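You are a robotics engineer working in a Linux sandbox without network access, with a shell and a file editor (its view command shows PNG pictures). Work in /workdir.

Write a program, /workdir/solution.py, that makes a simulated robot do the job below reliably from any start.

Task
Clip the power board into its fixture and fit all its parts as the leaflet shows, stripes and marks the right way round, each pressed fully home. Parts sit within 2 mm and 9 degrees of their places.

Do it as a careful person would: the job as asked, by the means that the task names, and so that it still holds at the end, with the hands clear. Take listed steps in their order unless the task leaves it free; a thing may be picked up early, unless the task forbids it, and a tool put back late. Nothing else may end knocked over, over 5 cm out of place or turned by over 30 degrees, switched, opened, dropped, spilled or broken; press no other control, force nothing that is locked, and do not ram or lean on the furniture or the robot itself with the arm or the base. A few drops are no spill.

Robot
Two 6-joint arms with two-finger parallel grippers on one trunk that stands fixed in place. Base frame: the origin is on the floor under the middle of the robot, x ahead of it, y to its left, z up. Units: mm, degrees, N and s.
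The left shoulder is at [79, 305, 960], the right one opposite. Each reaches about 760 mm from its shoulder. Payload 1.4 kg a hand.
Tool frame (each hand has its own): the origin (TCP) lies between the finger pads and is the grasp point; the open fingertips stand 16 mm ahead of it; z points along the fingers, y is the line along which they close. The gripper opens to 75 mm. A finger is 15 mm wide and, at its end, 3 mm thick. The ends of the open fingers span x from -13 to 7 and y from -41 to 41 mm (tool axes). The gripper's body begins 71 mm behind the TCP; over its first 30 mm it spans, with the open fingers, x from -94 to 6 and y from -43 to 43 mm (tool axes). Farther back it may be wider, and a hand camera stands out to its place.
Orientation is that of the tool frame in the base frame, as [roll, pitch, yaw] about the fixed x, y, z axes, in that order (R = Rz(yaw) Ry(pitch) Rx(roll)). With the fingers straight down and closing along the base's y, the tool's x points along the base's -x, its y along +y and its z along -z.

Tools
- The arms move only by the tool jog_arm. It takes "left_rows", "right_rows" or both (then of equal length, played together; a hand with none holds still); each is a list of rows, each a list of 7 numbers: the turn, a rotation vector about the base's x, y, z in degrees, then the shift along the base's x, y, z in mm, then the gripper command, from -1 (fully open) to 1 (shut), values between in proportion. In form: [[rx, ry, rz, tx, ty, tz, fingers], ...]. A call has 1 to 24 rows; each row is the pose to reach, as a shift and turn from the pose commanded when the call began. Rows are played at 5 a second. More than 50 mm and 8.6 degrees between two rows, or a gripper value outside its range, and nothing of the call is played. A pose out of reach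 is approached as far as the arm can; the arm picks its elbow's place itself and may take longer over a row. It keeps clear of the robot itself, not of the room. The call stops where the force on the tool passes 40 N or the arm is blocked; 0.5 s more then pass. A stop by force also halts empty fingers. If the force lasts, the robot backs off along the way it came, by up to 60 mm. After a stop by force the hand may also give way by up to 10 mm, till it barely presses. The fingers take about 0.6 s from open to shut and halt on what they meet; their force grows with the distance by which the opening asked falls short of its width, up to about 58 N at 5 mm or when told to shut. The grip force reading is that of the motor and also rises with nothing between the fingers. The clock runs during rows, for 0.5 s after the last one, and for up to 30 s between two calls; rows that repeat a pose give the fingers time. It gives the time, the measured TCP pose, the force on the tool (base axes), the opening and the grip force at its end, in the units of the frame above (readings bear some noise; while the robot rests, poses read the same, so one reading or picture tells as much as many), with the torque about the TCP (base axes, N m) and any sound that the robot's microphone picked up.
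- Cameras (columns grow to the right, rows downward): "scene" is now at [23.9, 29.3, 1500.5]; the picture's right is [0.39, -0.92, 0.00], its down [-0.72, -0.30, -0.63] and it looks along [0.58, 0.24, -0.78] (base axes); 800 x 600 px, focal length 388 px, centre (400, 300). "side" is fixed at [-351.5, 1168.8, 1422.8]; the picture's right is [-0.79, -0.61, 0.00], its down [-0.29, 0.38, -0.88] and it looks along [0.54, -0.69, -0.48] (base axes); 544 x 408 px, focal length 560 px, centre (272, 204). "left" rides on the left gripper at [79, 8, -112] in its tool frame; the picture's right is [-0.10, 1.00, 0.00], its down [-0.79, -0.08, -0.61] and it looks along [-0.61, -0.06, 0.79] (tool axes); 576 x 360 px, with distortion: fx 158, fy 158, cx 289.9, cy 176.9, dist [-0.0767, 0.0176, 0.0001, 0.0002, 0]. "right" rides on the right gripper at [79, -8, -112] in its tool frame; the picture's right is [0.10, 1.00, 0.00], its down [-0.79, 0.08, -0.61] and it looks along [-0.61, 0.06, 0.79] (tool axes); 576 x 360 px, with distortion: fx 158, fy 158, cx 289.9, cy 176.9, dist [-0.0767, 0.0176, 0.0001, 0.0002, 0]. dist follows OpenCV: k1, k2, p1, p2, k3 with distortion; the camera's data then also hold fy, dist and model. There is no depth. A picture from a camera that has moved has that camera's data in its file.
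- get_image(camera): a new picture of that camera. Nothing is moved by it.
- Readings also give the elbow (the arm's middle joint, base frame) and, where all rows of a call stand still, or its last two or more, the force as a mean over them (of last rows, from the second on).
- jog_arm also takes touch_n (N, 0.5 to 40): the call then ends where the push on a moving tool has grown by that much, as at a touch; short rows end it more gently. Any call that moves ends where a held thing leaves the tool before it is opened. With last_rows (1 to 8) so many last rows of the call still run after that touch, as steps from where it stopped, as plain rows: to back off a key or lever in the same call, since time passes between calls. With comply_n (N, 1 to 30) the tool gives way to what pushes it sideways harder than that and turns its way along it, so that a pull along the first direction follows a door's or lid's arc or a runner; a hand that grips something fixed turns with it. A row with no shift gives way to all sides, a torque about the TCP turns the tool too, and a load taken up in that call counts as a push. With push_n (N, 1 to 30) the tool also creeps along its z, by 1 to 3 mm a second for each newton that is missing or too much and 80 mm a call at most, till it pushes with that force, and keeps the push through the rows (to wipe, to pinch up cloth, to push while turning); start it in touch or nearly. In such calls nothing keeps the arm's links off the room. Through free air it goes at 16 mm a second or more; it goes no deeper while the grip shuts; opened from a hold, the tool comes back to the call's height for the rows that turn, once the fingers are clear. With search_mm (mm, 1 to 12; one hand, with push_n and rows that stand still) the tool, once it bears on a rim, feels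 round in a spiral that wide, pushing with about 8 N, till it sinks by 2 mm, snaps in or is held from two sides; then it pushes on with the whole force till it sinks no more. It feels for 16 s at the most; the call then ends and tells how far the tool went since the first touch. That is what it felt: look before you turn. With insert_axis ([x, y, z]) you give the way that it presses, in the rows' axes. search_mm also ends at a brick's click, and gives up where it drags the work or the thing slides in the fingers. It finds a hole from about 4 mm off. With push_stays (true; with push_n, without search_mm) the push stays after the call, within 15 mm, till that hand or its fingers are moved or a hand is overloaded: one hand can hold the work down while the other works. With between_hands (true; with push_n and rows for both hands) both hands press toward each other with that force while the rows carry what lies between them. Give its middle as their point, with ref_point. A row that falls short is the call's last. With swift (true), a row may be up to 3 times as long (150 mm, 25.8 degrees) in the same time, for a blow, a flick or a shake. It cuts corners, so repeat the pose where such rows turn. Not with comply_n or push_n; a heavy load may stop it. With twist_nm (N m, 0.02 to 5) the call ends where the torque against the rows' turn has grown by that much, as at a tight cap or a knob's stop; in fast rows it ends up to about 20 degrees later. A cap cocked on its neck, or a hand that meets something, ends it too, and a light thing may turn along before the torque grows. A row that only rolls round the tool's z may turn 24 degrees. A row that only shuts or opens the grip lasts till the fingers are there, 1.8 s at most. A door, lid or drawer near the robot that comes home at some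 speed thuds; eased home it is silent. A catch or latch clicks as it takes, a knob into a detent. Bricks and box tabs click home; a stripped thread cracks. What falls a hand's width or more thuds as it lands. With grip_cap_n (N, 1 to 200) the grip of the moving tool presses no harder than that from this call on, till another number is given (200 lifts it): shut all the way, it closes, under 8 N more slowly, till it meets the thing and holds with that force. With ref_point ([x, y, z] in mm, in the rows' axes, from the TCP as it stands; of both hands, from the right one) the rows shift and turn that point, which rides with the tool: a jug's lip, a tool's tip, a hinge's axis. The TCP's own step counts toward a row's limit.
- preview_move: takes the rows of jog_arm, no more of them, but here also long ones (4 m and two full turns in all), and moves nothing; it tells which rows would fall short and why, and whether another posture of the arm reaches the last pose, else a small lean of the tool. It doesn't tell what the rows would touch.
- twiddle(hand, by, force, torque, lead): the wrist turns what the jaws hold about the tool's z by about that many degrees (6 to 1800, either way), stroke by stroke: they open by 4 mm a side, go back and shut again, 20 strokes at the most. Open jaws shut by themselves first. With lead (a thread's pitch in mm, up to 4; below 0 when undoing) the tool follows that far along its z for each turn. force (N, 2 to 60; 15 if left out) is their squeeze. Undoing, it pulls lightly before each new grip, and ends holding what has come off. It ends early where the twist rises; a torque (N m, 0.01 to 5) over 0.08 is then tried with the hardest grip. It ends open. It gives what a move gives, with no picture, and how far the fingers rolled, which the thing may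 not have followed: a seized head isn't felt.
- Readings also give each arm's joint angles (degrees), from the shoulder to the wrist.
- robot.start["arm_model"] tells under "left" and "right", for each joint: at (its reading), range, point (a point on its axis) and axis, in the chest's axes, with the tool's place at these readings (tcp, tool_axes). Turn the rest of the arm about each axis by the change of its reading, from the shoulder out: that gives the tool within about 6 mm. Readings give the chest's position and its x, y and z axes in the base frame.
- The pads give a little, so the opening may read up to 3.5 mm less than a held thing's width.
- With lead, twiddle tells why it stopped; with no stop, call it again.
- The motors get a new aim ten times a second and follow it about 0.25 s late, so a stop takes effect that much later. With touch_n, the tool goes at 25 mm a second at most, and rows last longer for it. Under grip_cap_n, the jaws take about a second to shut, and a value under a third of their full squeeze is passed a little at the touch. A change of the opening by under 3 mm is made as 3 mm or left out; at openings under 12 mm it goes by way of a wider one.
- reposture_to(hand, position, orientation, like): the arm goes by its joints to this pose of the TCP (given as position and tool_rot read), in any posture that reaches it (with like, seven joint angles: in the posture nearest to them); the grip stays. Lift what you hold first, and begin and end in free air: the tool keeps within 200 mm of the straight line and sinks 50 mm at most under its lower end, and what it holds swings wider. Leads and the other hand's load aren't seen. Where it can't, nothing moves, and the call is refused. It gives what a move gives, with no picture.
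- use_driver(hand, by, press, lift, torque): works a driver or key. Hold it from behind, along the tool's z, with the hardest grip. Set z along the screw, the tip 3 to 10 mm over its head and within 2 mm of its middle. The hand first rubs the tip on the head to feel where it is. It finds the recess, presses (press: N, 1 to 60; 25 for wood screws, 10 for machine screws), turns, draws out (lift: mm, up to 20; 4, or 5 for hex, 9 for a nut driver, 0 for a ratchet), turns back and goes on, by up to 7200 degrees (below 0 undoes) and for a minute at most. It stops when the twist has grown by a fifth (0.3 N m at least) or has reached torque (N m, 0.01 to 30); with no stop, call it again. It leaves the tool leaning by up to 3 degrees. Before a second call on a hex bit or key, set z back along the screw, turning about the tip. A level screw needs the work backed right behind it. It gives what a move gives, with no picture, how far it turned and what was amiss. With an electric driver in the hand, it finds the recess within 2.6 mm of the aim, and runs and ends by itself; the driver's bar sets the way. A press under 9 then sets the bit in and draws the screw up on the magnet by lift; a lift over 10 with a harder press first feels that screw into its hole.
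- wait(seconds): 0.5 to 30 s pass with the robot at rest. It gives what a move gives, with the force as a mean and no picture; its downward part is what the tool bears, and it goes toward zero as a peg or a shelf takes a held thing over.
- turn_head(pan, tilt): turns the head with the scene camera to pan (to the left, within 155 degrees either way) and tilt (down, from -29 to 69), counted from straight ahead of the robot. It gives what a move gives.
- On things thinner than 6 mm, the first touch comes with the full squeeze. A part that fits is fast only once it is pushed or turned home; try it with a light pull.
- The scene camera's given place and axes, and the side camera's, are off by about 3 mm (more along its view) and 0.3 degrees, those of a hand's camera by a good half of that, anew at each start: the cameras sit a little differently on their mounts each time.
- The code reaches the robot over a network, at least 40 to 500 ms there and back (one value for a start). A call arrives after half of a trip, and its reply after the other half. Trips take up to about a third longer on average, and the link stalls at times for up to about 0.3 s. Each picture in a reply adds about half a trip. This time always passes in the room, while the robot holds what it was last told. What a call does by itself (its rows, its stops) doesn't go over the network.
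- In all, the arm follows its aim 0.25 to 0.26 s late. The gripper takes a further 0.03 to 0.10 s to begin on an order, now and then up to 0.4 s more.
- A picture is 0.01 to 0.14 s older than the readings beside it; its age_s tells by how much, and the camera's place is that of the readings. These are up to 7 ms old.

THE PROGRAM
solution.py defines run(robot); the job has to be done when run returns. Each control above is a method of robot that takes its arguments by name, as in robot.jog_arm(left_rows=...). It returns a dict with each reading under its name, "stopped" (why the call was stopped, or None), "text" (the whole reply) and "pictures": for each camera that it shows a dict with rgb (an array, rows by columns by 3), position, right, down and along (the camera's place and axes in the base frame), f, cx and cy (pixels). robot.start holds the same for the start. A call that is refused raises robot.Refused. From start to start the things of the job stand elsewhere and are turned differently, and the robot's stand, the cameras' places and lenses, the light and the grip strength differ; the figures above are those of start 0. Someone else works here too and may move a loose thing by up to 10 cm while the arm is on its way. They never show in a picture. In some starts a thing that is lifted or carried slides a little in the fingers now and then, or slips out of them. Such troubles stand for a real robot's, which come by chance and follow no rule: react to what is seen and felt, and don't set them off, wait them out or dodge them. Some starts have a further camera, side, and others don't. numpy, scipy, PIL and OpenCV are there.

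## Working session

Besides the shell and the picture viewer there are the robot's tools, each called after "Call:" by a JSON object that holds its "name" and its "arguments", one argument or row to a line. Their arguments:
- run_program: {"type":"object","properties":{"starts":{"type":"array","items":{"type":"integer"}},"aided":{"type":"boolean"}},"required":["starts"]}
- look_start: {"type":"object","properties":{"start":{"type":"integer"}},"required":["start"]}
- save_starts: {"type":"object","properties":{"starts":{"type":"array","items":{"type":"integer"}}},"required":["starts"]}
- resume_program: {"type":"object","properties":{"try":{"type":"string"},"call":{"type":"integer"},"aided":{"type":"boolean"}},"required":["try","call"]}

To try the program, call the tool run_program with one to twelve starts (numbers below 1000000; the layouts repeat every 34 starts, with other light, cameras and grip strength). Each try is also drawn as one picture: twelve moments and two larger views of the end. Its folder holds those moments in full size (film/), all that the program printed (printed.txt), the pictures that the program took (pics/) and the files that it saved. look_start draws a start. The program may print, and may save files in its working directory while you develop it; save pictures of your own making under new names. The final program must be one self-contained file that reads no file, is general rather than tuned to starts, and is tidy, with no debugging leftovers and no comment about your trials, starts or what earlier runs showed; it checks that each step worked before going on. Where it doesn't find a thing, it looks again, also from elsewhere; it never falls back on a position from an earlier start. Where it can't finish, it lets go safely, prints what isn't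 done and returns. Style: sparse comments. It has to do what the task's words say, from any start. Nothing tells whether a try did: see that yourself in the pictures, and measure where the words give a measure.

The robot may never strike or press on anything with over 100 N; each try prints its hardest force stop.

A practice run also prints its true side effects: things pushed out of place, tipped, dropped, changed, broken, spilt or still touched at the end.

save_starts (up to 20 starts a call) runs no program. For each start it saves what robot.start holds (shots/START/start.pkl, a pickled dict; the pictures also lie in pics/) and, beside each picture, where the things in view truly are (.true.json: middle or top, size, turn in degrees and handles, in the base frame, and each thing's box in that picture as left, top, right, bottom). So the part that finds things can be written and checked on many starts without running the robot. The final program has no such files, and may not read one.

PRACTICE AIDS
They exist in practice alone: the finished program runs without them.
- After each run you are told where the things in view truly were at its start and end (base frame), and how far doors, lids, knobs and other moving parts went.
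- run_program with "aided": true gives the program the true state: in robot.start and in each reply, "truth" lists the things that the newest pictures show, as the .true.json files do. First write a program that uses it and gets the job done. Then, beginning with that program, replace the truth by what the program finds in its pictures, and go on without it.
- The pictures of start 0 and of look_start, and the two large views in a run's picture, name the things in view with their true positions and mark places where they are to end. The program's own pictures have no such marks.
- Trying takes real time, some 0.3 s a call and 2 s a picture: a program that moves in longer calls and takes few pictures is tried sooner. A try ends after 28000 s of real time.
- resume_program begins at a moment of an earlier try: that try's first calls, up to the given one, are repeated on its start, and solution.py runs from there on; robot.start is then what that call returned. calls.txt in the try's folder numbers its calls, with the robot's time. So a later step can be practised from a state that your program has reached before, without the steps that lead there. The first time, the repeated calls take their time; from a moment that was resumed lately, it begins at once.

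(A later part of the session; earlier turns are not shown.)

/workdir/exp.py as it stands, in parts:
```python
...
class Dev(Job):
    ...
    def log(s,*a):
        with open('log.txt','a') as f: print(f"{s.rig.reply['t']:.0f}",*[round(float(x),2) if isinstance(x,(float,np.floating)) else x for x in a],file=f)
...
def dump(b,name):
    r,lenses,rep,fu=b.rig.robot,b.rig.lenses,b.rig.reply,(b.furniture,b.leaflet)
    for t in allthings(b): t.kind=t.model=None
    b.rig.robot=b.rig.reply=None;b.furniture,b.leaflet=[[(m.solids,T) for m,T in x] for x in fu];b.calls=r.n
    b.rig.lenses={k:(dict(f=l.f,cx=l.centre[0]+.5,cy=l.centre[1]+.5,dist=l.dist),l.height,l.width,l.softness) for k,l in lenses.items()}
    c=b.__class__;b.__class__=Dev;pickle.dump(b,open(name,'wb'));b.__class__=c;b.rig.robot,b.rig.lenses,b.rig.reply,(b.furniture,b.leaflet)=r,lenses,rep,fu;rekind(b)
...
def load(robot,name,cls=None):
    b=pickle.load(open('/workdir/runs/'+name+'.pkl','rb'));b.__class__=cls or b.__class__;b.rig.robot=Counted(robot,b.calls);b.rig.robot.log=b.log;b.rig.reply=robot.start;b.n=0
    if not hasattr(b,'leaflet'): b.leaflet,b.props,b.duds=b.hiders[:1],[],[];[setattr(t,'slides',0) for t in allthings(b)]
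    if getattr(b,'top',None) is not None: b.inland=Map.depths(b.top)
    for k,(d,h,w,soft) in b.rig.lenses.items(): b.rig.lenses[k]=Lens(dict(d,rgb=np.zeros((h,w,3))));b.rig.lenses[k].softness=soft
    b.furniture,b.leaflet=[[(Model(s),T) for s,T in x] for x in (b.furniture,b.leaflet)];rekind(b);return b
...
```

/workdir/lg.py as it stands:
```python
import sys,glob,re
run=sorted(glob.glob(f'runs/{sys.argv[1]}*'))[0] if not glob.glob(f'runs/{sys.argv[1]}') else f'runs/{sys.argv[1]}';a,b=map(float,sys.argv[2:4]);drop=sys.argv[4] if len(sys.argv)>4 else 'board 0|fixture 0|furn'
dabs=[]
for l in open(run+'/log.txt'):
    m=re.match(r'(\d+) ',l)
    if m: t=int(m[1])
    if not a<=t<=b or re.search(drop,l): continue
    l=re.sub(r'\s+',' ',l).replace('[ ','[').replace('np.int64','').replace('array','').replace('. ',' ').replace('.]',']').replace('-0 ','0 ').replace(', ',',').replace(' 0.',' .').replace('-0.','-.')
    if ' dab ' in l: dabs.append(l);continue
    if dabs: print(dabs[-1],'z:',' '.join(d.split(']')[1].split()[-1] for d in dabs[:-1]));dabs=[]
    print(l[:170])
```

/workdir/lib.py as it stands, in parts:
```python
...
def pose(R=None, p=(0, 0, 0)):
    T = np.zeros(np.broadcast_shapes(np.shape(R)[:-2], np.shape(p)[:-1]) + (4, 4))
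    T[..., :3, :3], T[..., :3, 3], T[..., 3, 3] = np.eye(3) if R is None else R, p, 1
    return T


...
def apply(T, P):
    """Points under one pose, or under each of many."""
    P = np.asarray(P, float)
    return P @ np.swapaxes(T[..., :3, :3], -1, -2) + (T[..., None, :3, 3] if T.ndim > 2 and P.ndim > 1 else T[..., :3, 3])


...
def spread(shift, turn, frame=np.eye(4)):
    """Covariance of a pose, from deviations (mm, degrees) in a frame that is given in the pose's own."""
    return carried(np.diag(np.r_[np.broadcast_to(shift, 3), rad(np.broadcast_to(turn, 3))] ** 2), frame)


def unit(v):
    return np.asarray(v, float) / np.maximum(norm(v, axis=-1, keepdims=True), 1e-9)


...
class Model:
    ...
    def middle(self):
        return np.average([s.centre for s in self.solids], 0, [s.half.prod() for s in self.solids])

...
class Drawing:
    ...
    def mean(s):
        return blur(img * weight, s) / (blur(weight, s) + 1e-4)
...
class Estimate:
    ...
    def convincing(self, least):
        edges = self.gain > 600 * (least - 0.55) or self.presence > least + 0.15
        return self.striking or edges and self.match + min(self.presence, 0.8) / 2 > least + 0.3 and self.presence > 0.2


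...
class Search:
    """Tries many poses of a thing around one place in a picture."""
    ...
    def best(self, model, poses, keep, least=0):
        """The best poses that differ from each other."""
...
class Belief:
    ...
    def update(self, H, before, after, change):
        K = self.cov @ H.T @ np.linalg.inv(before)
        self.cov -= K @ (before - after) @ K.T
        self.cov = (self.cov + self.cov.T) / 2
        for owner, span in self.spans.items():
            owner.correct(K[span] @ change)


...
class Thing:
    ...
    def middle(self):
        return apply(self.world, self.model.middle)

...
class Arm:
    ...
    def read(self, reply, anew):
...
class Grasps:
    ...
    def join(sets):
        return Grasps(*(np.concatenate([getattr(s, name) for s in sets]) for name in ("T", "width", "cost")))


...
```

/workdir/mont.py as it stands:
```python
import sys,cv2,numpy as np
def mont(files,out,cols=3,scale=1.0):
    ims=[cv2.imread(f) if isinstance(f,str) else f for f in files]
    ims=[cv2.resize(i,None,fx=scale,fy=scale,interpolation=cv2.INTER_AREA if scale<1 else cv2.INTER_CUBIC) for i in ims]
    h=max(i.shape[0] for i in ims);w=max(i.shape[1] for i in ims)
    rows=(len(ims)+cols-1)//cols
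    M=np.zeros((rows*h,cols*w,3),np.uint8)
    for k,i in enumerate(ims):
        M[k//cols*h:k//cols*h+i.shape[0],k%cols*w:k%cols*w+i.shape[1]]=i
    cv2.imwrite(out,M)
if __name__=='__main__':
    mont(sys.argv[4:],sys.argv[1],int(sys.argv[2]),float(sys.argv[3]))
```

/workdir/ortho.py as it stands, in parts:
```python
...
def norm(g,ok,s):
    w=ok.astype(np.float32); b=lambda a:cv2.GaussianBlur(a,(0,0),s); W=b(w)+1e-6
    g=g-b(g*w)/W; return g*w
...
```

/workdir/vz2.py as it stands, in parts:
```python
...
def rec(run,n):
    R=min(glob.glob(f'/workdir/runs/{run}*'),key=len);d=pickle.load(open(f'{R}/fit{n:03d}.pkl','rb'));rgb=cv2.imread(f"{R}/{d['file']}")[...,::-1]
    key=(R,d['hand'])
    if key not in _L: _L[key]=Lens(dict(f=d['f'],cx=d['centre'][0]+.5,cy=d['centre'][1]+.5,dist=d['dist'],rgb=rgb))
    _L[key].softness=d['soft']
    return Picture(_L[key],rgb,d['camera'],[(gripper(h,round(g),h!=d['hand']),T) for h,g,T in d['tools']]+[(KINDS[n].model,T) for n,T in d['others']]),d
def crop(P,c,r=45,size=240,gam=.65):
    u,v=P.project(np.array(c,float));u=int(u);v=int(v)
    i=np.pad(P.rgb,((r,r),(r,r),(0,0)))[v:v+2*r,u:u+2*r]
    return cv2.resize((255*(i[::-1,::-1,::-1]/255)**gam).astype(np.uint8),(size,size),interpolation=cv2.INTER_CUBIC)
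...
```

```bash
cd /workdir; sed -n '/^class Estimate/,$p' src/c_vision.py; sed -n '/^class View/,/def observe/p' src/f_cell.py; python lg.py 049_start148 1915 1990 "weigh|shift|sits|gauged|plan|board" | cut -c1-150
```

```text
class Estimate:
    T: np.ndarray
    cov: np.ndarray
    match: float = 0.0
    gain: float = 0.0
    presence: float = 0.0
    last: Comparison = None

    @property
    def striking(self):
        """So many edges match that the colours don't matter."""
        return self.match > 0.62 and self.gain > 800

    def convincing(self, least):
        edges = self.gain > 600 * (least - 0.55) or self.presence > least + 0.15
        return self.striking or edges and self.match + min(self.presence, 0.8) / 2 > least + 0.3 and self.presence > 0.2


def fit(picture, model, T, cov, scales=(1.5, 0.7, 0, 0), start=None):
    """The pose of a model that best explains a picture, given a pose T that is known with covariance cov."""
    information, prior = np.linalg.inv(cov), inv(picture.camera) @ T
    result = Estimate(T if start is None else start, cov)
    for scale in scales:
        comparison = Comparison(picture, model, result.T, scale, 1 if scale > 1 else 2)
        if comparison.count < 12:
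            return Estimate(T, cov)
        found, H = comparison.refine(prior, information)
        result = Estimate(picture.camera @ found, np.linalg.inv(H + information))
    return Estimate(result.T, result.cov, *comparison.verdict(), comparison)


def squash(img):
    return img / np.sqrt((img * img).sum(2, keepdims=True) + 150)


def shades(rgb):
    """Two channels of hue, which light and shadow leave alone, and a weak one of brightness."""
    r, g, b = np.moveaxis(np.asarray(rgb, np.float32), -1, 0)
    total = np.maximum(r + g + b, 0) + 45
    return np.stack([230 * (r - g) / total, 135 * (r + g - 2 * b) / total, 32 * np.log(total)], -1)


def correlate(img, template):
    return cv2.matchTemplate(img, template.astype(np.float32), cv2.TM_CCORR)


class Search:
    """Tries many poses of a thing around one place in a picture."""

    def __init__(self, picture, place, size, reach, normal=UP, grain=0.05):
        self.picture, self.lens, self.normal = picture, picture.lens, normal
        centre = apply(inv(picture.camera), place)
        self.box = u0, v0, u1, v1 = self.lens.window(pose(None, centre), Solid("black", *[size + reach] * 2, min(size / 3, 15)), 6)
        self.usable = min(u1 - u0, v1 - v0) > 16
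        if not self.usable:
            return
        per_mm = self.lens.f / centre[2]
        self.scale = np.clip(min(grain * size, 4) * per_mm, 0.4, 4)
        self.reach = int(reach * per_mm) + 1
        self.seen = seen = picture.rgb[v0:v1, u0:u1].astype(np.float32)
        free = ~grow(nearest(picture, self.box) < centre[2] + size / 2, 1)
        self.ground = np.median(seen[free] if free.any() else seen.reshape(-1, 3), 0)
        self.light = np.clip(self.ground.sum() / 280, 0.6, 1.2)
        free = free.astype(np.float32)[..., None]
        self.wide = 2.2 + 2 * self.scale
        self.pad = int(size * per_mm)
        self.target = np.pad(squash(band(shades(seen), free, self.scale, self.wide)) * free, [[self.pad], [self.pad], [0]])
        self.free = np.pad(free[..., 0], self.pad)

    def gains(self, drawing, up, cut):
        drawn = drawing.layers @ drawing.colours(up, self.ground / self.light) * self.light + (1 - drawing.cover[..., None]) * self.ground
        drawn = shades(blur(drawn, self.lens.softness))
        template = squash(blur(drawn, self.scale) - blur(drawn, self.wide))
        template *= (grow(drawing.cover > 0, 2) * (1 - np.minimum(blur(drawing.layers @ GLITTER[drawing.groups // 6], 1.5), 0.8)))[..., None]
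        return 2 * correlate(self.target[cut], template) - 0.8 * correlate(self.free[cut], (template * template).sum(2))

    def score(self, model, T):
        """How much of the picture the model explains near T, and the pose shifted along the plane to where it does."""
        C = inv(self.picture.camera) @ T
        box = u0, v0, u1, v1 = self.lens.window(C, model.box, int(self.wide))
        corner, size = np.array([u0 - self.box[0], v0 - self.box[1]]) + self.pad, np.array([u1 - u0, v1 - v0])
        lo, hi = np.maximum(corner - self.reach, 0), np.minimum(corner + size + self.reach, self.free.shape[::-1])
        cut = np.s_[lo[1]:hi[1], lo[0]:hi[0]]
        if size.min() < 6 or (hi - lo < size).any():
            return -1e9, T
        drawing = Drawing(self.lens, model, C, box, 1)
        if not len(drawing.groups):
            return -1e9, T
        _, best, _, spot = cv2.minMaxLoc(self.gains(drawing, T[2, :3], cut))
        middle = apply(T, model.middle)
        uv = self.picture.project(middle) + spot + lo - corner
        return best, shifted(T, self.picture.on_plane(uv, middle, self.normal) - middle)

    def climb(self, model, gain, T, axes):
        """Turns a pose about some of the world's axes as long as that helps."""
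        for step in rad((12, 12, 6)):
            for axis in axes:
                tries = [self.score(model, turned(T, about(axis, a), apply(T, model.middle))) for a in (-step, step)]
                gain, T = max([(gain, T)] + tries, key=lambda g: g[0])
        return gain, T

    def best(self, model, poses, keep, least=0):
        """The best poses that differ from each other."""
        found = []
        for gain, T in sorted((self.score(model, T) for T in poses) if self.usable else [], key=lambda g: -g[0]):
            if gain > least and len(found) < keep and all(angle(T, other) > 35 for _, other in found):
                found.append((gain, T))
        return found


def unlike(seen, colour):
    """From 0 where shades are those of a colour in light, shadow or glare, to 1 where they are far from it."""
    least = np.float32(1)
    for light, glare in itertools.product((0.3, 0.45, 0.65, 0.9, 1.25), (0, 15, 45)):
        tone = shades(light * colour + glare)
        least = np.minimum(least, ((seen - tone) ** 2).sum(-1) / (17 + 0.25 * norm(tone[:2])) ** 2 + glare / 120)
    return least


class Sieve(Search):
    """A search for small parts, which also counts the area that has their colours rather than the ground's."""

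    def __init__(self, picture, place, reach, flats, on_table):
        super().__init__(picture, place, 30, reach)
        if not self.usable:
            return
        self.hues, self.known = shades(blur(self.seen, 0.8)), {}
        rays, eye = self.lens.rays(self.box) @ picture.camera[:3, :3].T, picture.camera[:3, 3]
        spots = eye + rays * (place[2] - eye[2]) / np.minimum(rays[..., 2:], -0.01)
        bare = on_table(spots.reshape(-1, 3)).reshape(rays.shape[:2]) & ~grow(np.isfinite(nearest(picture, self.box)), 3)
        self.strange = unlike(self.hues, COLOURS[PAINT["table"]]) * bare
        around = shades(cv2.medianBlur(self.seen.astype(np.uint8), 2 * min(int(1.35 * self.pad), 100) + 1))
        self.strange = np.minimum(self.strange, ((self.hues - around) ** 2).sum(2) / 13 ** 2)
        for model, T in flats:
            for paint in {solid.paint for solid in model.solids if solid.half.max() > 5}:
                piece = Model([solid for solid in model.solids if solid.paint == paint])
                cover = grow(np.isfinite(nearest(replace(picture, others=[(piece, T)]), self.box)), self.pad // 4)
                self.strange[cover] = np.minimum(self.strange[cover], unlike(self.hues[cover], COLOURS[paint]))

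    def evidence(self, paint):
        if paint not in self.known:
            favour = 0.6 * self.strange if paint == PAINT["chrome"] else self.strange - unlike(self.hues, COLOURS[paint])
            self.known[paint] = np.pad(favour.clip(-0.15 if paint in SHINY else -1), self.pad) * self.free
        return self.known[paint]

    def gains(self, drawing, up, cut):
        total, ring = 0.5 * super().gains(drawing, up, cut), grow(drawing.cover > 0, 5) & ~grow(drawing.cover > 0, 1)
        for paint in np.unique(drawing.groups // 6):
            layer = drawing.layers[..., drawing.groups // 6 == paint].sum(2)
            if (share := layer.sum() / drawing.cover.sum()) > 0.04:
                total += correlate(self.evidence(paint)[cut], layer)
            if share > 0.3:
                total -= correlate(self.evidence(paint)[cut].clip(0), share * ring)
        return total


def lying(rests, place, level, step=20):
    """Poses of a thing at rest on a level."""
    return [pose(rz(yaw), [*place[:2], level]) @ rest for rest in rests for yaw in rad(np.arange(0, 360, step))]
class View:
    """A picture from a hand's camera, good until something moves."""

    def __init__(self, bench, arm):
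        self.bench, self.arm, self.shot = bench, arm, bench.rig.picture(arm.hand)

    def picture(self, thing=None):
        return Picture(self.shot.lens, self.shot.rgb, self.arm.tool @ self.arm.seat, self.bench.in_the_way(thing, self.arm))

    def model(self, thing):
        return assembly(*[part.slot for part in self.bench.built_in()]) if thing is self.bench.board else thing.model

    def expect(self, thing, T):
        """How the errors shift a thing against the camera, and how unsure that makes its place in the picture."""
        arm, belief = self.arm, self.bench.belief
        camera = adjoint(inv(arm.seat)) @ arm.effect() + belief.effect(arm, np.eye(6), 18)
        H = thing.effect() - adjoint(inv(T) @ arm.tool @ arm.seat) @ camera
        middle = thing.model.middle
        sight = apply(inv(T) @ arm.tool @ arm.seat, (0, 0, 0)) - middle
        size = thing.model.box.half.max()
        noise = spread(0.15, 0.08 + 8 / size, pose(None, middle))
        noise[:3, :3] += np.outer(sight, sight) * (thing.kind.vague / size) ** 2
        return H, H @ belief.cov @ H.T + noise

    def measure(self, thing, start=None):
        picture, T, model = self.picture(thing), thing.world, self.model(thing)
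        cov, size = self.expect(thing, T)[1], model.box.half.max()
        points, root = np.r_[[thing.model.middle], thing.model.box.corners], np.linalg.cholesky(cov)
        moves = np.array([picture.project(apply(T @ twist(d), points)) - picture.project(apply(T, points)) for d in root.T])
        doubt, starts = np.median(np.sqrt((moves ** 2).sum((0, 2)))), [start]
        scales = [s for s in (4, 2.5, 1.5, 0.8) if s < doubt and s < 0.12 * size] + [0, 0]
        if start is None and doubt > 0.8 + 1.2 * scales[0]:
            sight = thing.middle - self.arm.eye
            search = Search(picture, thing.middle, norm(model.box.half), min(2.5 * doubt * norm(sight) / picture.lens.f, 60), sight)
            turns, depths = (-0.1, 0, 0.1) if size > 90 else (0,), (-0.12, 0, 0.15) if size > 90 and doubt > 12 else (0,)
            for _, found in search.best(model, [shifted(T @ pose(rz(a)), d * sight) for a in turns for d in depths], 1):
                J, off = moves[:, 0], picture.project(apply(found, points[0])) - picture.project(thing.middle)
                starts += [found if size > 90 else T @ twist(root @ J @ np.linalg.solve(J.T @ J + 0.1 * np.eye(2), off))] * int(norm(off) > 1.5)
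        return max((fit(picture, model, T, cov, scales, start) for start in starts), key=lambda found: found.gain)

    def accept(self, thing, found):
        H, cov = self.expect(thing, thing.world)
        self.bench.belief.update(H, cov, found.cov, untwist(inv(thing.world) @ found.T))
        thing.eyes.append(apply(inv(thing.world), self.arm.eye))

    def weigh(self, part):
        """Counts the picture for and against the other ways in which a part may be turned."""
        picture, T, loose = self.picture(part), part.world, spread(1, 4, pose(None, part.model.middle))
        cov, ways = self.expect(part, T)[1] + loose, [(np.eye(4), 0.0)] + part.rivals
        starts, fits = [self.measure(part).T], [Estimate(T, cov, gain=-np.inf)] * len(ways)
        for start in starts:
            anew = [fit(picture, part.model, T @ F, carried(cov, inv(F)), (0.7, 0, 0), start @ F) for F, _ in ways]
            fits = [max(pair, key=lambda found: found.gain) for pair in zip(fits, anew)]
            best = int(np.argmax([found.gain for found in fits]))
            if best and len(starts) < 2:
                starts.append(fits[best].T @ inv(ways[best][0]))
        scores = np.array([score + found.gain - (0 if part.holder else 30 * part.kind.oddity(found.T)) for (_, score), found in zip(ways, fits)])
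        best = int(np.argmax(scores))
        self.bench.weighed(part, ways, fits)
        if fits[best].match < 0.4:
            return
        F = ways[best][0]
        part.rivals = [(inv(F) @ way, score - scores[best]) for k, ((way, _), score) in enumerate(zip(ways, scores))
                       if k != best and score > scores[best] - SURE]
        if best:
            part.put(part.T @ F, carried(self.bench.belief.of(part) + loose, inv(F)), part.holder)

    def observe(self, thing, least=0.5):
1917 seize left True 11.9 13 [0 -.3 0 -.1 0 .1] 
1948 see 471 r relay .85 306 .98 [1 0 0 2 -4 1] |T 0 0 0 y1 t1 
1948 see 472 l relay .89 128 .85 [0 0 0 0 0 0] |T 0 0 1 y2 t1 
1948 see 473 l relay .88 125 .85 [0 0 0 0 0 0] |T 0 0 1 y2 t1 
1953 see 475 l relay .88 129 .86 |T 0 0 1 y1 t-1 
1953 see 476 l relay .87 130 .87 |T 0 0 1 y1 t-1 
```

```bash
cd /workdir; nproc; cat > t123.py <<'E'
from vz2 import *
import re
from multiprocessing import Pool
cv2.setNumThreads(1)
S=[]
for f in sorted(glob.glob('runs/049_start*/log.txt')+glob.glob('runs/050*/log.txt')):
    L=open(f).read().split('\n');B=None
    for a,b in zip(L,L[1:]):
        if ' see ' in a and ' board ' in a: B=int(a.split()[2])
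        if ' sits ' in b and (m:=re.search(r'\|T (\S+) (\S+) (\S+) y(\S+) t(\S+)',a)):
            x,y,z,yaw,t=map(float,m.groups());S.append((f[5:-8],int(a.split()[2]),B,int(b.split()[3]),max(abs(x),abs(y),abs(z))<3.5,b.split()[2]=='True'))
def one(s):
    run,n,B,slot,good,said=s;P,d=rec(run,n);kind=KINDS[d['name']];m=kind.model
    seat0=pickle.load(open(f'runs/{run}/fit{B:03d}.pkl','rb'))['T']@SLOTS[slot].seat;out=[];rng=np.random.default_rng(n)
    for far in (0,4,8,14) if good else (0,):
        a=rng.integers(4)*math.pi/2+rng.normal()*.2;seat=seat0@pose(None,far*np.array([math.cos(a),math.sin(a),0]))
        cov=spread((.7,.7,3),(3,3,1),pose(None,m.middle));e=fit(P,m,seat,cov)
        tight=spread((1,1,.5),(1,1,2),pose(None,m.middle));e0=fit(P,m,seat,tight)
        f=Search(P,apply(seat,m.middle),norm(m.box.half),16).best(m,[seat],1)
        e1=fit(P,m,f[0][1],tight) if f else e0
        sh=lambda e:norm(apply(inv(seat)@e.T,m.middle)[:2]-m.middle[:2])
        off=inv(seat)@e.T;eye=apply(inv(seat),P.camera[:3,3]);way=apply(off,m.middle)-m.middle;ax=0 if kind.axis==0 else 2
        old=(e.convincing(.4) or e.match>.7) and norm(np.cross(way,unit(eye-m.middle)))<3 and off[ax,ax]>math.cos(rad(15))
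        out.append(dict(run=run,n=n,name=d['name'],far=far if good else -1,old=old,g=e.gain,m=e.match,p=e.presence,g0=e0.gain,m0=e0.match,p0=e0.presence,s0=sh(e0),g1=e1.gain,m1=e1.match,p1=e1.presence,s1=sh(e1),dist=norm(eye),steep=unit(eye-m.middle)[2]))
    return out
with Pool(4) as p: R=sum(p.map(one,S,20),[])
pickle.dump(R,open('sit.pkl','wb'));print(len(S),len(R))
E
time OMP_NUM_THREADS=1 python t123.py
```

```text
2
1488 5712
real	5m50.426s
user	11m25.957s
sys	0m0.980s
```

```bash
cd /workdir; cat > t124.py <<'E'
import pickle,numpy as np
R=pickle.load(open('sit.pkl','rb'));D={k:np.array([r[k] for r in R]) for k in R[0]}
globals().update(D)
def rep(label,ok):
    print(label.ljust(34),' '.join(f'{f}:{ok[far==f].mean():.3f}' for f in (0,4,8,14,-1)),'|',' '.join(f'{k[:4]} {ok[(far==0)&(name==k)].mean():.2f}/{ok[(far>0)&(name==k)].mean():.2f}' for k in sorted(set(name))))
rep('old',old)
for s,mg in ((2.5,0),(2.5,15),(2.5,40),(3,15),(2,15)):
    rep(f'shift>{s} g1>g0+{mg}',old&~((s1>s)&(g1>g0+mg)))
    rep(f'  best of two',old&~(np.where(g1>g0+mg,s1,s0)>s))
rep('g1>g+15',old&~((s1>2.5)&(g1>g+15)))
rep('g1>g-10',old&~((s1>2.5)&(g1>g-10)))
for r in R:
    if r['far']<0: print({k:(round(float(v),2) if k not in('run','name') else v) for k,v in r.items()}.values())
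E
python t124.py
```

```text
old                                0:0.992 4:0.435 8:0.170 14:0.211 -1:0.212 | chok 0.97/0.16 four 1.00/0.37 fuse 0.99/0.39 head 1.00/0.20 larg 1.00/0.23 regu 0.98/0.35 rela 0.99/0.28 smal 1.00/0.28 thre 1.00/0.24 tran 1.00/0.20
shift>2.5 g1>g0+0                  0:0.969 4:0.195 8:0.024 14:0.009 -1:0.125 | chok 0.91/0.05 four 1.00/0.04 fuse 0.94/0.09 head 0.99/0.05 larg 0.96/0.10 regu 0.94/0.12 rela 0.98/0.07 smal 1.00/0.07 thre 1.00/0.18 tran 0.96/0.06
  best of two                      0:0.965 4:0.083 8:0.019 14:0.005 -1:0.113 | chok 0.90/0.04 four 1.00/0.01 fuse 0.94/0.06 head 0.99/0.02 larg 0.94/0.05 regu 0.91/0.06 rela 0.98/0.03 smal 1.00/0.02 thre 1.00/0.08 tran 0.96/0.03
shift>2.5 g1>g0+15                 0:0.986 4:0.387 8:0.045 14:0.016 -1:0.138 | chok 0.94/0.11 four 1.00/0.12 fuse 0.98/0.16 head 1.00/0.11 larg 1.00/0.19 regu 0.98/0.19 rela 0.98/0.14 smal 1.00/0.17 thre 1.00/0.21 tran 0.99/0.11
  best of two                      0:0.977 4:0.131 8:0.026 14:0.010 -1:0.125 | chok 0.91/0.06 four 1.00/0.04 fuse 0.98/0.09 head 0.99/0.03 larg 0.97/0.08 regu 0.92/0.07 rela 0.98/0.04 smal 1.00/0.04 thre 1.00/0.09 tran 0.97/0.04
shift>2.5 g1>g0+40                 0:0.988 4:0.408 8:0.059 14:0.038 -1:0.138 | chok 0.94/0.13 four 1.00/0.14 fuse 0.99/0.21 head 1.00/0.12 larg 1.00/0.20 regu 0.98/0.21 rela 0.98/0.15 smal 1.00/0.19 thre 1.00/0.21 tran 1.00/0.13
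  best of two                      0:0.979 4:0.134 8:0.032 14:0.026 -1:0.125 | chok 0.91/0.07 four 1.00/0.04 fuse 0.99/0.13 head 0.99/0.04 larg 0.97/0.08 regu 0.92/0.08 rela 0.98/0.04 smal 1.00/0.05 thre 1.00/0.10 tran 0.99/0.04
shift>3 g1>g0+15                   0:0.987 4:0.387 8:0.045 14:0.016 -1:0.138 | chok 0.95/0.11 four 1.00/0.12 fuse 0.98/0.16 head 1.00/0.11 larg 1.00/0.19 regu 0.98/0.19 rela 0.98/0.14 smal 1.00/0.17 thre 1.00/0.21 tran 1.00/0.11
  best of two                      0:0.984 4:0.237 8:0.031 14:0.011 -1:0.138 | chok 0.94/0.08 four 1.00/0.08 fuse 0.98/0.12 head 0.99/0.05 larg 0.99/0.10 regu 0.97/0.11 rela 0.98/0.08 smal 1.00/0.10 thre 1.00/0.15 tran 0.99/0.08
shift>2 g1>g0+15                   0:0.986 4:0.386 8:0.045 14:0.016 -1:0.138 | chok 0.94/0.11 four 1.00/0.12 fuse 0.98/0.16 head 1.00/0.11 larg 1.00/0.19 regu 0.98/0.18 rela 0.98/0.14 smal 1.00/0.17 thre 1.00/0.21 tran 0.99/0.11
  best of two                      0:0.971 4:0.062 8:0.021 14:0.006 -1:0.075 | chok 0.89/0.03 four 1.00/0.01 fuse 0.98/0.07 head 0.99/0.02 larg 0.97/0.05 regu 0.88/0.04 rela 0.98/0.01 smal 1.00/0.01 thre 1.00/0.06 tran 0.96/0.02
g1>g+15                            0:0.985 4:0.369 8:0.038 14:0.016 -1:0.163 | chok 0.96/0.11 four 1.00/0.12 fuse 0.97/0.15 head 0.99/0.10 larg 0.99/0.18 regu 0.98/0.15 rela 0.98/0.13 smal 1.00/0.17 thre 1.00/0.21 tran 0.99/0.09
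g1>g-10                            0:0.952 4:0.104 8:0.018 14:0.006 -1:0.125 | chok 0.91/0.04 four 0.99/0.02 fuse 0.88/0.06 head 0.99/0.03 larg 0.91/0.05 regu 0.88/0.07 rela 0.97/0.03 smal 0.99/0.03 thre 0.98/0.12 tran 0.96/0.03
dict_values(['049_start142', 450.0, 'transformer', -1.0, 0.0, 502.34, 0.89, 0.84, 482.09, 0.89, 0.84, 2.7, 387.35, 0.87, 0.84, 6.49, 162.78, 0.45])
dict_values(['049_start142', 457.0, 'transformer', -1.0, 1.0, 1294.75, 0.85, 0.88, 1304.88, 0.86, 0.87, 1.81, 1299.97, 0.86, 0.87, 2.05, 173.13, 0.82])
dict_values(['049_start142', 459.0, 'transformer', -1.0, 1.0, 1278.18, 0.84, 0.87, 1278.06, 0.85, 0.87, 1.91, 1263.89, 0.85, 0.87, 2.21, 170.29, 0.81])
dict_values(['049_start142', 461.0, 'transformer', -1.0, 0.0, 832.79, 0.86, 0.89, 850.11, 0.87, 0.89, 4.74, 769.84, 0.85, 0.88, 7.05, 166.05, 0.46])
dict_values(['049_start142', 463.0, 'transformer', -1.0, 0.0, 820.48, 0.86, 0.89, 842.55, 0.88, 0.89, 4.52, 759.17, 0.85, 0.88, 7.28, 167.66, 0.45])
dict_values(['049_start144', 758.0, 'large capacitor', -1.0, 0.0, 0.0, 0.0, 0.0, 0.0, 0.0, 0.0, 0.0, 0.0, 0.0, 0.0, 0.0, 408.82, 0.5])
dict_values(['049_start144', 760.0, 'large capacitor', -1.0, 0.0, -119.53, 0.25, 0.22, -119.06, 0.24, 0.23, 2.55, 48.33, 0.74, 0.74, 26.77, 278.94, 0.49])
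dict_values(['049_start144', 762.0, 'large capacitor', -1.0, 0.0, -105.22, 0.3, 0.15, -97.84, 0.31, 0.25, 3.39, 31.48, 0.74, 0.75, 30.74, 281.45, 0.49])
dict_values(['049_start144', 764.0, 'large capacitor', -1.0, 0.0, -396.28, 0.27, 0.17, -397.92, 0.27, 0.19, 1.98, -397.92, 0.27, 0.19, 1.98, 143.07, 0.86])
dict_values(['049_start144', 766.0, 'large capacitor', -1.0, 0.0, -352.68, 0.28, 0.12, -361.51, 0.28, 0.11, 1.79, -361.51, 0.28, 0.11, 1.79, 143.41, 0.87])
dict_values(['049_start147', 194.0, 'fuse', -1.0, 0.0, 86.4, 0.9, 0.96, 83.72, 0.91, 0.96, 3.41, 87.96, 0.85, 0.92, 11.08, 185.22, 0.51])
dict_values(['049_start147', 197.0, 'fuse', -1.0, 1.0, 127.64, 0.62, 0.86, 127.78, 0.68, 0.86, 2.17, 94.46, 0.54, 0.77, 3.66, 117.78, 0.51])
dict_values(['049_start147', 199.0, 'fuse', -1.0, 1.0, 106.91, 0.57, 0.82, 75.71, 0.56, 0.8, 1.33, 77.47, 0.54, 0.73, 1.58, 118.13, 0.5])
dict_values(['049_start147', 201.0, 'fuse', -1.0, 1.0, 341.3, 0.87, 0.94, 305.68, 0.84, 0.93, 1.88, 217.75, 0.78, 0.95, 5.98, 121.41, 0.74])
dict_values(['049_start147', 203.0, 'fuse', -1.0, 1.0, 320.47, 0.86, 0.93, 281.39, 0.82, 0.92, 2.05, 262.15, 0.83, 0.94, 6.18, 123.47, 0.73])
dict_values(['049_start148', 120.0, 'fuse', -1.0, 0.0, 192.69, 0.85, 0.96, 180.69, 0.85, 0.96, 4.66, 85.15, 0.67, 0.91, 12.83, 168.23, 0.6])
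dict_values(['049_start148', 123.0, 'fuse', -1.0, 1.0, 134.28, 0.7, 0.86, 58.88, 0.66, 0.83, 1.35, 129.11, 0.67, 0.92, 12.28, 118.85, 0.64])
dict_values(['049_start148', 125.0, 'fuse', -1.0, 1.0, 131.82, 0.67, 0.87, 67.35, 0.65, 0.84, 1.18, 134.25, 0.68, 0.92, 12.83, 117.53, 0.65])
dict_values(['049_start148', 127.0, 'fuse', -1.0, 0.0, -43.9, 0.52, 0.39, -20.66, 0.57, 0.35, 4.75, 262.12, 0.81, 0.92, 8.56, 115.34, 0.76])
dict_values(['049_start148', 150.0, 'fuse', -1.0, 0.0, 100.04, 0.95, 0.92, 65.3, 0.85, 0.89, 3.26, 76.26, 0.91, 0.92, 14.68, 204.97, 0.5])
dict_values(['049_start148', 152.0, 'fuse', -1.0, 1.0, 39.14, 0.77, -0.27, 26.07, 0.75, -0.29, 1.8, 120.23, 0.7, 0.92, 5.57, 116.63, 0.58])
dict_values(['049_start148', 190.0, 'fuse', -1.0, 1.0, 54.66, 0.8, 0.82, 54.25, 0.78, 0.83, 2.09, 55.7, 0.8, 0.8, 4.31, 205.55, 0.58])
dict_values(['049_start148', 221.0, 'fuse', -1.0, 0.0, 362.58, 0.92, 0.95, 275.3, 0.85, 0.94, 2.57, 106.63, 0.66, 0.86, 9.56, 154.0, 0.88])
dict_values(['049_start148', 224.0, 'fuse', -1.0, 0.0, -54.26, 0.49, 0.35, -49.62, 0.51, 0.32, 4.01, 264.88, 0.79, 0.92, 6.83, 118.33, 0.75])
dict_values(['049_start148', 226.0, 'fuse', -1.0, 0.0, -37.87, 0.53, 0.35, -44.59, 0.53, 0.27, 4.74, 279.61, 0.79, 0.89, 5.18, 116.84, 0.75])
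dict_values(['049_start148', 228.0, 'fuse', -1.0, 0.0, -8.02, 0.64, 0.1, -13.55, 0.62, 0.18, 2.73, 189.5, 0.76, 0.96, 6.12, 120.38, 0.74])
dict_values(['049_start148', 230.0, 'fuse', -1.0, 0.0, -43.46, 0.56, 0.1, -57.17, 0.55, 0.13, 1.6, 183.61, 0.76, 0.96, 5.78, 118.37, 0.74])
dict_values(['049_start148', 269.0, 'fuse', -1.0, 0.0, 178.3, 0.86, 0.94, 143.53, 0.81, 0.93, 5.35, 75.2, 0.69, 0.89, 11.71, 165.92, 0.62])
dict_values(['049_start148', 275.0, 'fuse', -1.0, 1.0, 512.04, 0.86, 0.93, 366.98, 0.81, 0.92, 1.48, 373.22, 0.76, 0.92, 1.9, 117.42, 0.76])
dict_values(['049_start148', 277.0, 'fuse', -1.0, 1.0, 470.22, 0.86, 0.93, 336.67, 0.8, 0.91, 1.44, 334.91, 0.74, 0.91, 1.99, 116.31, 0.75])
dict_values(['049_start148', 279.0, 'fuse', -1.0, 0.0, 111.42, 0.64, 0.9, 75.8, 0.6, 0.87, 1.73, 138.92, 0.7, 0.93, 10.83, 115.62, 0.68])
dict_values(['049_start148', 281.0, 'fuse', -1.0, 0.0, 77.09, 0.62, 0.89, 45.16, 0.56, 0.85, 3.16, 137.94, 0.76, 0.94, 14.58, 116.76, 0.66])
dict_values(['049_start148', 455.0, 'relay', -1.0, 0.0, 103.4, 0.84, 0.8, 102.67, 0.84, 0.81, 5.67, 106.57, 0.86, 0.8, 8.72, 211.6, 0.73])
dict_values(['049_start148', 460.0, 'relay', -1.0, 1.0, -90.31, 0.46, 0.62, -79.82, 0.47, 0.62, 3.32, 514.13, 0.77, 0.9, 7.88, 123.89, 0.75])
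dict_values(['049_start148', 462.0, 'relay', -1.0, 0.0, -45.72, 0.41, 0.56, -46.12, 0.44, 0.54, 4.19, 506.67, 0.77, 0.9, 7.84, 125.13, 0.75])
dict_values(['049_start148', 464.0, 'relay', -1.0, 0.0, -148.66, 0.39, 0.54, -115.12, 0.43, 0.53, 1.65, 421.7, 0.75, 0.93, 7.36, 130.0, 0.74])
dict_values(['049_start148', 466.0, 'relay', -1.0, 0.0, -156.98, 0.38, 0.54, -129.89, 0.41, 0.53, 2.11, 404.33, 0.74, 0.93, 7.63, 127.59, 0.75])
dict_values(['049_start150', 159.0, 'fuse', -1.0, 0.0, 159.25, 0.91, 0.97, 129.29, 0.86, 0.96, 3.19, 132.78, 0.89, 0.97, 3.71, 192.97, 0.92])
dict_values(['049_start150', 162.0, 'fuse', -1.0, 0.0, 360.27, 0.88, 0.85, 274.41, 0.84, 0.83, 2.54, -30.21, 0.7, 0.31, 17.92, 125.69, 0.63])
dict_values(['049_start150', 164.0, 'fuse', -1.0, 0.0, 153.29, 0.66, 0.78, 172.58, 0.7, 0.77, 2.48, 185.17, 0.67, 0.67, 8.35, 124.96, 0.62])
dict_values(['049_start150', 166.0, 'fuse', -1.0, 0.0, -2.77, 0.56, -0.35, -24.57, 0.49, -0.39, 2.54, -106.5, 0.35, 0.68, 19.23, 118.21, 0.46])
dict_values(['049_start150', 168.0, 'fuse', -1.0, 0.0, -7.39, 0.55, -0.33, -29.24, 0.49, -0.34, 2.54, -134.29, 0.31, 0.68, 22.86, 119.27, 0.47])
dict_values(['049_start150', 189.0, 'fuse', -1.0, 0.0, 165.24, 0.93, 0.97, 140.72, 0.91, 0.96, 3.51, 139.51, 0.9, 0.96, 4.1, 192.4, 0.89])
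dict_values(['049_start150', 192.0, 'fuse', -1.0, 0.0, -58.84, 0.47, 0.42, 5.83, 0.51, 0.55, 3.85, 177.07, 0.64, 0.68, 8.53, 123.55, 0.62])
dict_values(['049_start150', 194.0, 'fuse', -1.0, 0.0, -44.81, 0.53, 0.25, 84.54, 0.57, 0.66, 4.09, 192.36, 0.67, 0.69, 7.51, 124.68, 0.62])
dict_values(['049_start150', 196.0, 'fuse', -1.0, 0.0, 326.01, 0.86, 0.93, 209.71, 0.71, 0.94, 3.57, 190.04, 0.67, 0.93, 4.36, 119.53, 0.86])
dict_values(['049_start150', 198.0, 'fuse', -1.0, 0.0, 344.53, 0.88, 0.93, 217.77, 0.71, 0.93, 3.69, 204.68, 0.67, 0.93, 4.39, 119.3, 0.86])
dict_values(['049_start151', 168.0, 'fuse', -1.0, 0.0, 142.05, 0.89, 0.91, 127.07, 0.87, 0.9, 4.42, 63.53, 0.72, 0.86, 11.38, 179.35, 0.77])
dict_values(['049_start151', 171.0, 'fuse', -1.0, 0.0, -15.44, 0.58, -0.21, -17.8, 0.57, -0.22, 2.22, 169.0, 0.69, 0.89, 3.27, 119.15, 0.65])
dict_values(['049_start151', 173.0, 'fuse', -1.0, 0.0, -20.42, 0.54, -0.3, -15.73, 0.55, -0.29, 2.16, 168.7, 0.71, 0.88, 3.53, 116.77, 0.63])
dict_values(['049_start151', 175.0, 'fuse', -1.0, 0.0, -3.22, 0.66, -0.21, -7.19, 0.69, -0.14, 2.47, -131.99, 0.67, 0.54, 15.82, 122.48, 0.63])
dict_values(['049_start151', 177.0, 'fuse', -1.0, 1.0, 10.55, 0.7, -0.2, 4.98, 0.7, -0.17, 2.42, -132.18, 0.64, 0.54, 15.63, 122.83, 0.63])
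dict_values(['049_start151', 195.0, 'fuse', -1.0, 0.0, 111.2, 0.93, 0.91, 102.88, 0.91, 0.9, 4.72, 111.39, 0.93, 0.91, 9.62, 212.21, 0.59])
dict_values(['049_start151', 197.0, 'fuse', -1.0, 0.0, -4.76, 0.65, 0.04, -8.43, 0.65, 0.09, 2.48, 219.53, 0.79, 0.91, 5.04, 123.46, 0.75])
dict_values(['049_start151', 199.0, 'fuse', -1.0, 0.0, -24.72, 0.64, 0.02, -18.22, 0.65, 0.05, 2.3, 213.66, 0.79, 0.91, 5.19, 123.23, 0.74])
dict_values(['049_start151', 201.0, 'fuse', -1.0, 0.0, 274.91, 0.86, 0.92, 155.85, 0.78, 0.91, 2.22, 154.34, 0.77, 0.92, 2.57, 119.66, 0.87])
dict_values(['049_start151', 203.0, 'fuse', -1.0, 0.0, 250.45, 0.86, 0.93, 146.29, 0.78, 0.91, 2.07, 142.22, 0.77, 0.92, 2.48, 116.45, 0.86])
dict_values(['049_start151', 232.0, 'fuse', -1.0, 1.0, 197.22, 0.93, 0.96, 154.92, 0.89, 0.95, 2.63, 154.17, 0.89, 0.95, 2.91, 187.94, 0.93])
dict_values(['049_start151', 236.0, 'fuse', -1.0, 0.0, -2.16, 0.52, -0.23, -6.07, 0.5, -0.24, 2.94, 189.87, 0.77, 0.86, 10.41, 122.4, 0.49])
dict_values(['049_start151', 238.0, 'fuse', -1.0, 0.0, -23.67, 0.45, -0.26, -16.5, 0.49, -0.24, 2.99, 167.69, 0.76, 0.84, 11.5, 123.49, 0.49])
dict_values(['049_start151', 240.0, 'fuse', -1.0, 0.0, -18.99, 0.55, -0.15, -10.6, 0.58, -0.15, 0.71, 158.92, 0.69, 0.9, 4.84, 117.45, 0.66])
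dict_values(['049_start151', 242.0, 'fuse', -1.0, 0.0, -33.27, 0.53, -0.19, -19.27, 0.55, -0.22, 0.57, 160.81, 0.68, 0.9, 4.37, 116.71, 0.65])
dict_values(['050_start153', 509.0, 'relay', -1.0, 0.0, -16.88, 0.47, 0.41, -68.41, 0.44, 0.38, 1.95, 218.66, 0.84, 0.9, 12.91, 185.89, 0.65])
dict_values(['050_start153', 514.0, 'relay', -1.0, 1.0, 5.2, 0.5, 0.44, 2.93, 0.5, 0.46, 1.56, 316.88, 0.85, 0.9, 13.18, 167.19, 0.96])
dict_values(['050_start153', 524.0, 'relay', -1.0, 1.0, 45.43, 0.74, 0.62, 41.46, 0.74, 0.64, 3.65, 99.59, 0.95, 0.86, 12.01, 404.66, 0.88])
dict_values(['050_start154', 218.0, 'header', -1.0, 0.0, -24.56, 0.41, -0.24, -35.59, 0.4, -0.27, 3.14, -35.59, 0.4, -0.27, 3.14, 226.31, 0.7])
dict_values(['050_start154', 220.0, 'header', -1.0, 0.0, -132.69, 0.3, 0.33, -102.52, 0.42, 0.27, 2.57, -102.52, 0.42, 0.27, 2.57, 126.74, 0.74])
dict_values(['050_start154', 222.0, 'header', -1.0, 0.0, -38.7, 0.44, 0.19, -88.52, 0.42, 0.24, 2.4, -88.52, 0.42, 0.24, 2.4, 125.15, 0.74])
dict_values(['050_start154', 224.0, 'header', -1.0, 0.0, 126.02, 0.51, 0.03, -67.19, 0.36, -0.07, 2.35, -67.19, 0.36, -0.07, 2.35, 125.7, 0.88])
dict_values(['050_start154', 226.0, 'header', -1.0, 0.0, 49.53, 0.45, 0.25, -58.17, 0.35, -0.03, 1.91, -58.17, 0.35, -0.03, 1.91, 124.46, 0.88])
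dict_values(['050_start155', 544.0, 'choke', -1.0, 0.0, 101.62, 0.68, 0.68, -38.4, 0.35, 0.57, 5.79, 43.77, 0.69, 0.39, 5.95, 174.37, 0.58])
dict_values(['050_start155', 548.0, 'choke', -1.0, 0.0, -91.8, 0.34, 0.59, -192.62, 0.3, 0.54, 5.17, 267.13, 0.6, 0.73, 5.34, 125.52, 0.66])
dict_values(['050_start155', 550.0, 'choke', -1.0, 0.0, -259.43, 0.27, 0.38, -268.7, 0.22, 0.33, 1.45, 216.34, 0.56, 0.73, 5.47, 124.89, 0.62])
dict_values(['050_start155', 552.0, 'choke', -1.0, 0.0, 46.98, 0.47, 0.72, 55.47, 0.52, 0.58, 1.53, 189.78, 0.62, 0.72, 5.13, 129.18, 0.88])
dict_values(['050_start155', 554.0, 'choke', -1.0, 0.0, 108.87, 0.51, 0.72, 22.44, 0.48, 0.58, 1.45, 267.19, 0.65, 0.76, 5.16, 125.72, 0.88])
dict_values(['050_start166', 100.0, 'header', -1.0, 0.0, 57.13, 0.75, 0.56, -54.4, 0.46, 0.57, 2.06, -22.48, 0.51, -0.15, 20.61, 165.55, 0.44])
dict_values(['050_start166', 102.0, 'header', -1.0, 0.0, -100.24, 0.24, 0.19, -85.4, 0.25, 0.21, 1.8, 101.98, 0.86, 0.81, 12.55, 128.12, 0.88])
dict_values(['050_start166', 104.0, 'header', -1.0, 0.0, 2.6, 0.36, 0.17, -94.09, 0.28, 0.21, 1.99, 96.83, 0.83, 0.81, 12.57, 127.73, 0.87])
dict_values(['050_start166', 106.0, 'header', -1.0, 0.0, -6.71, 0.58, 0.27, -16.12, 0.47, 0.27, 2.77, -16.12, 0.47, 0.27, 2.77, 214.15, 0.81])
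dict_values(['050_start166', 108.0, 'header', -1.0, 0.0, -194.44, 0.32, -0.02, -185.28, 0.31, -0.02, 1.84, -185.28, 0.31, -0.02, 1.84, 120.73, 0.48])
```

```bash
cd /workdir; cat > t125.py <<'E'
from vz2 import *
ims=[]
for r in ('044_start24','044_start58','044_start92','044_start126'):
    L=open(f'runs/{r}/log.txt').read().split('\n')
    for k,l in enumerate(L):
        if 'seize' in l:
            a=next(x for x in L[k:] if ' see ' in x);n=int(a.split()[2]);P,d=rec(r,n);T=d['T'];m=KINDS[d['name']].model
            print(r,a[:90],'est',apply(T,m.box.centre),round(deg(math.acos(T[2,2])),1));ims.append(crop(P,apply(T,m.middle),35,280,.7))
mont(ims,'v/a.png',4,1)
E
python t125.py; ls runs/044_start24/pics | tail -5; grep -n -B3 -A12 "ROCK" src_bak13/*.py src_bak15/*.py | head -40
```

```text
044_start24 128   see 20 r header 0.83 56 0.89 [-1  0 -1  0  4  0] |T 2 -0 -0 y1 t-3 est [ 444.2 -248.1  775.9] 1.8
044_start24 181   see 25 l three-way 0.88 56 0.85 [0 0 0 0 1 0] |T -0 1 2 y0 t-0 est [346.4 198.2 799.9] 1.0
044_start58 104   see 20 r header 0.82 66 0.94 [0 0 0 0 2 0] |T 3 -1 -0 y1 t-4 est [ 449.  -251.   778.6] 1.8
044_start58 145   see 25 l three-way 0.84 64 0.89 [ 0  0  0  1 -1  0] |T 1 0 2 y1 t-0 est [347.2 200.1 795.9] 2.7
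044_start92 115   see 20 r header 0.5 17 0.93 [ 0  0  0  1 -1  0] |T 2 -1 1 y1 t-1 est [ 446.  -247.6  777.8] 4.2
044_start92 161   see 25 l three-way 0.78 32 0.79 [ 0  0  0  1 -1  0] |T 1 0 1 y-1 t-1 est [343.5 199.9 796.4] 3.0
044_start126 116   see 21 r header 0.45 -17 0.66 [0 0 0 0 0 0] |T -1 -1 2 y0 t-2 est [ 449.4 -247.6  781.1] 3.4
044_start126 160   see 27 l three-way 0.74 21 0.72 [ 0  0  0  0 -4  0] |T 0 0 2 y0 t-2 est [350.4 200.4 798.2] 5.4
084_left.png
088_left.json
088_left.png
098_left.json
098_left.png
```

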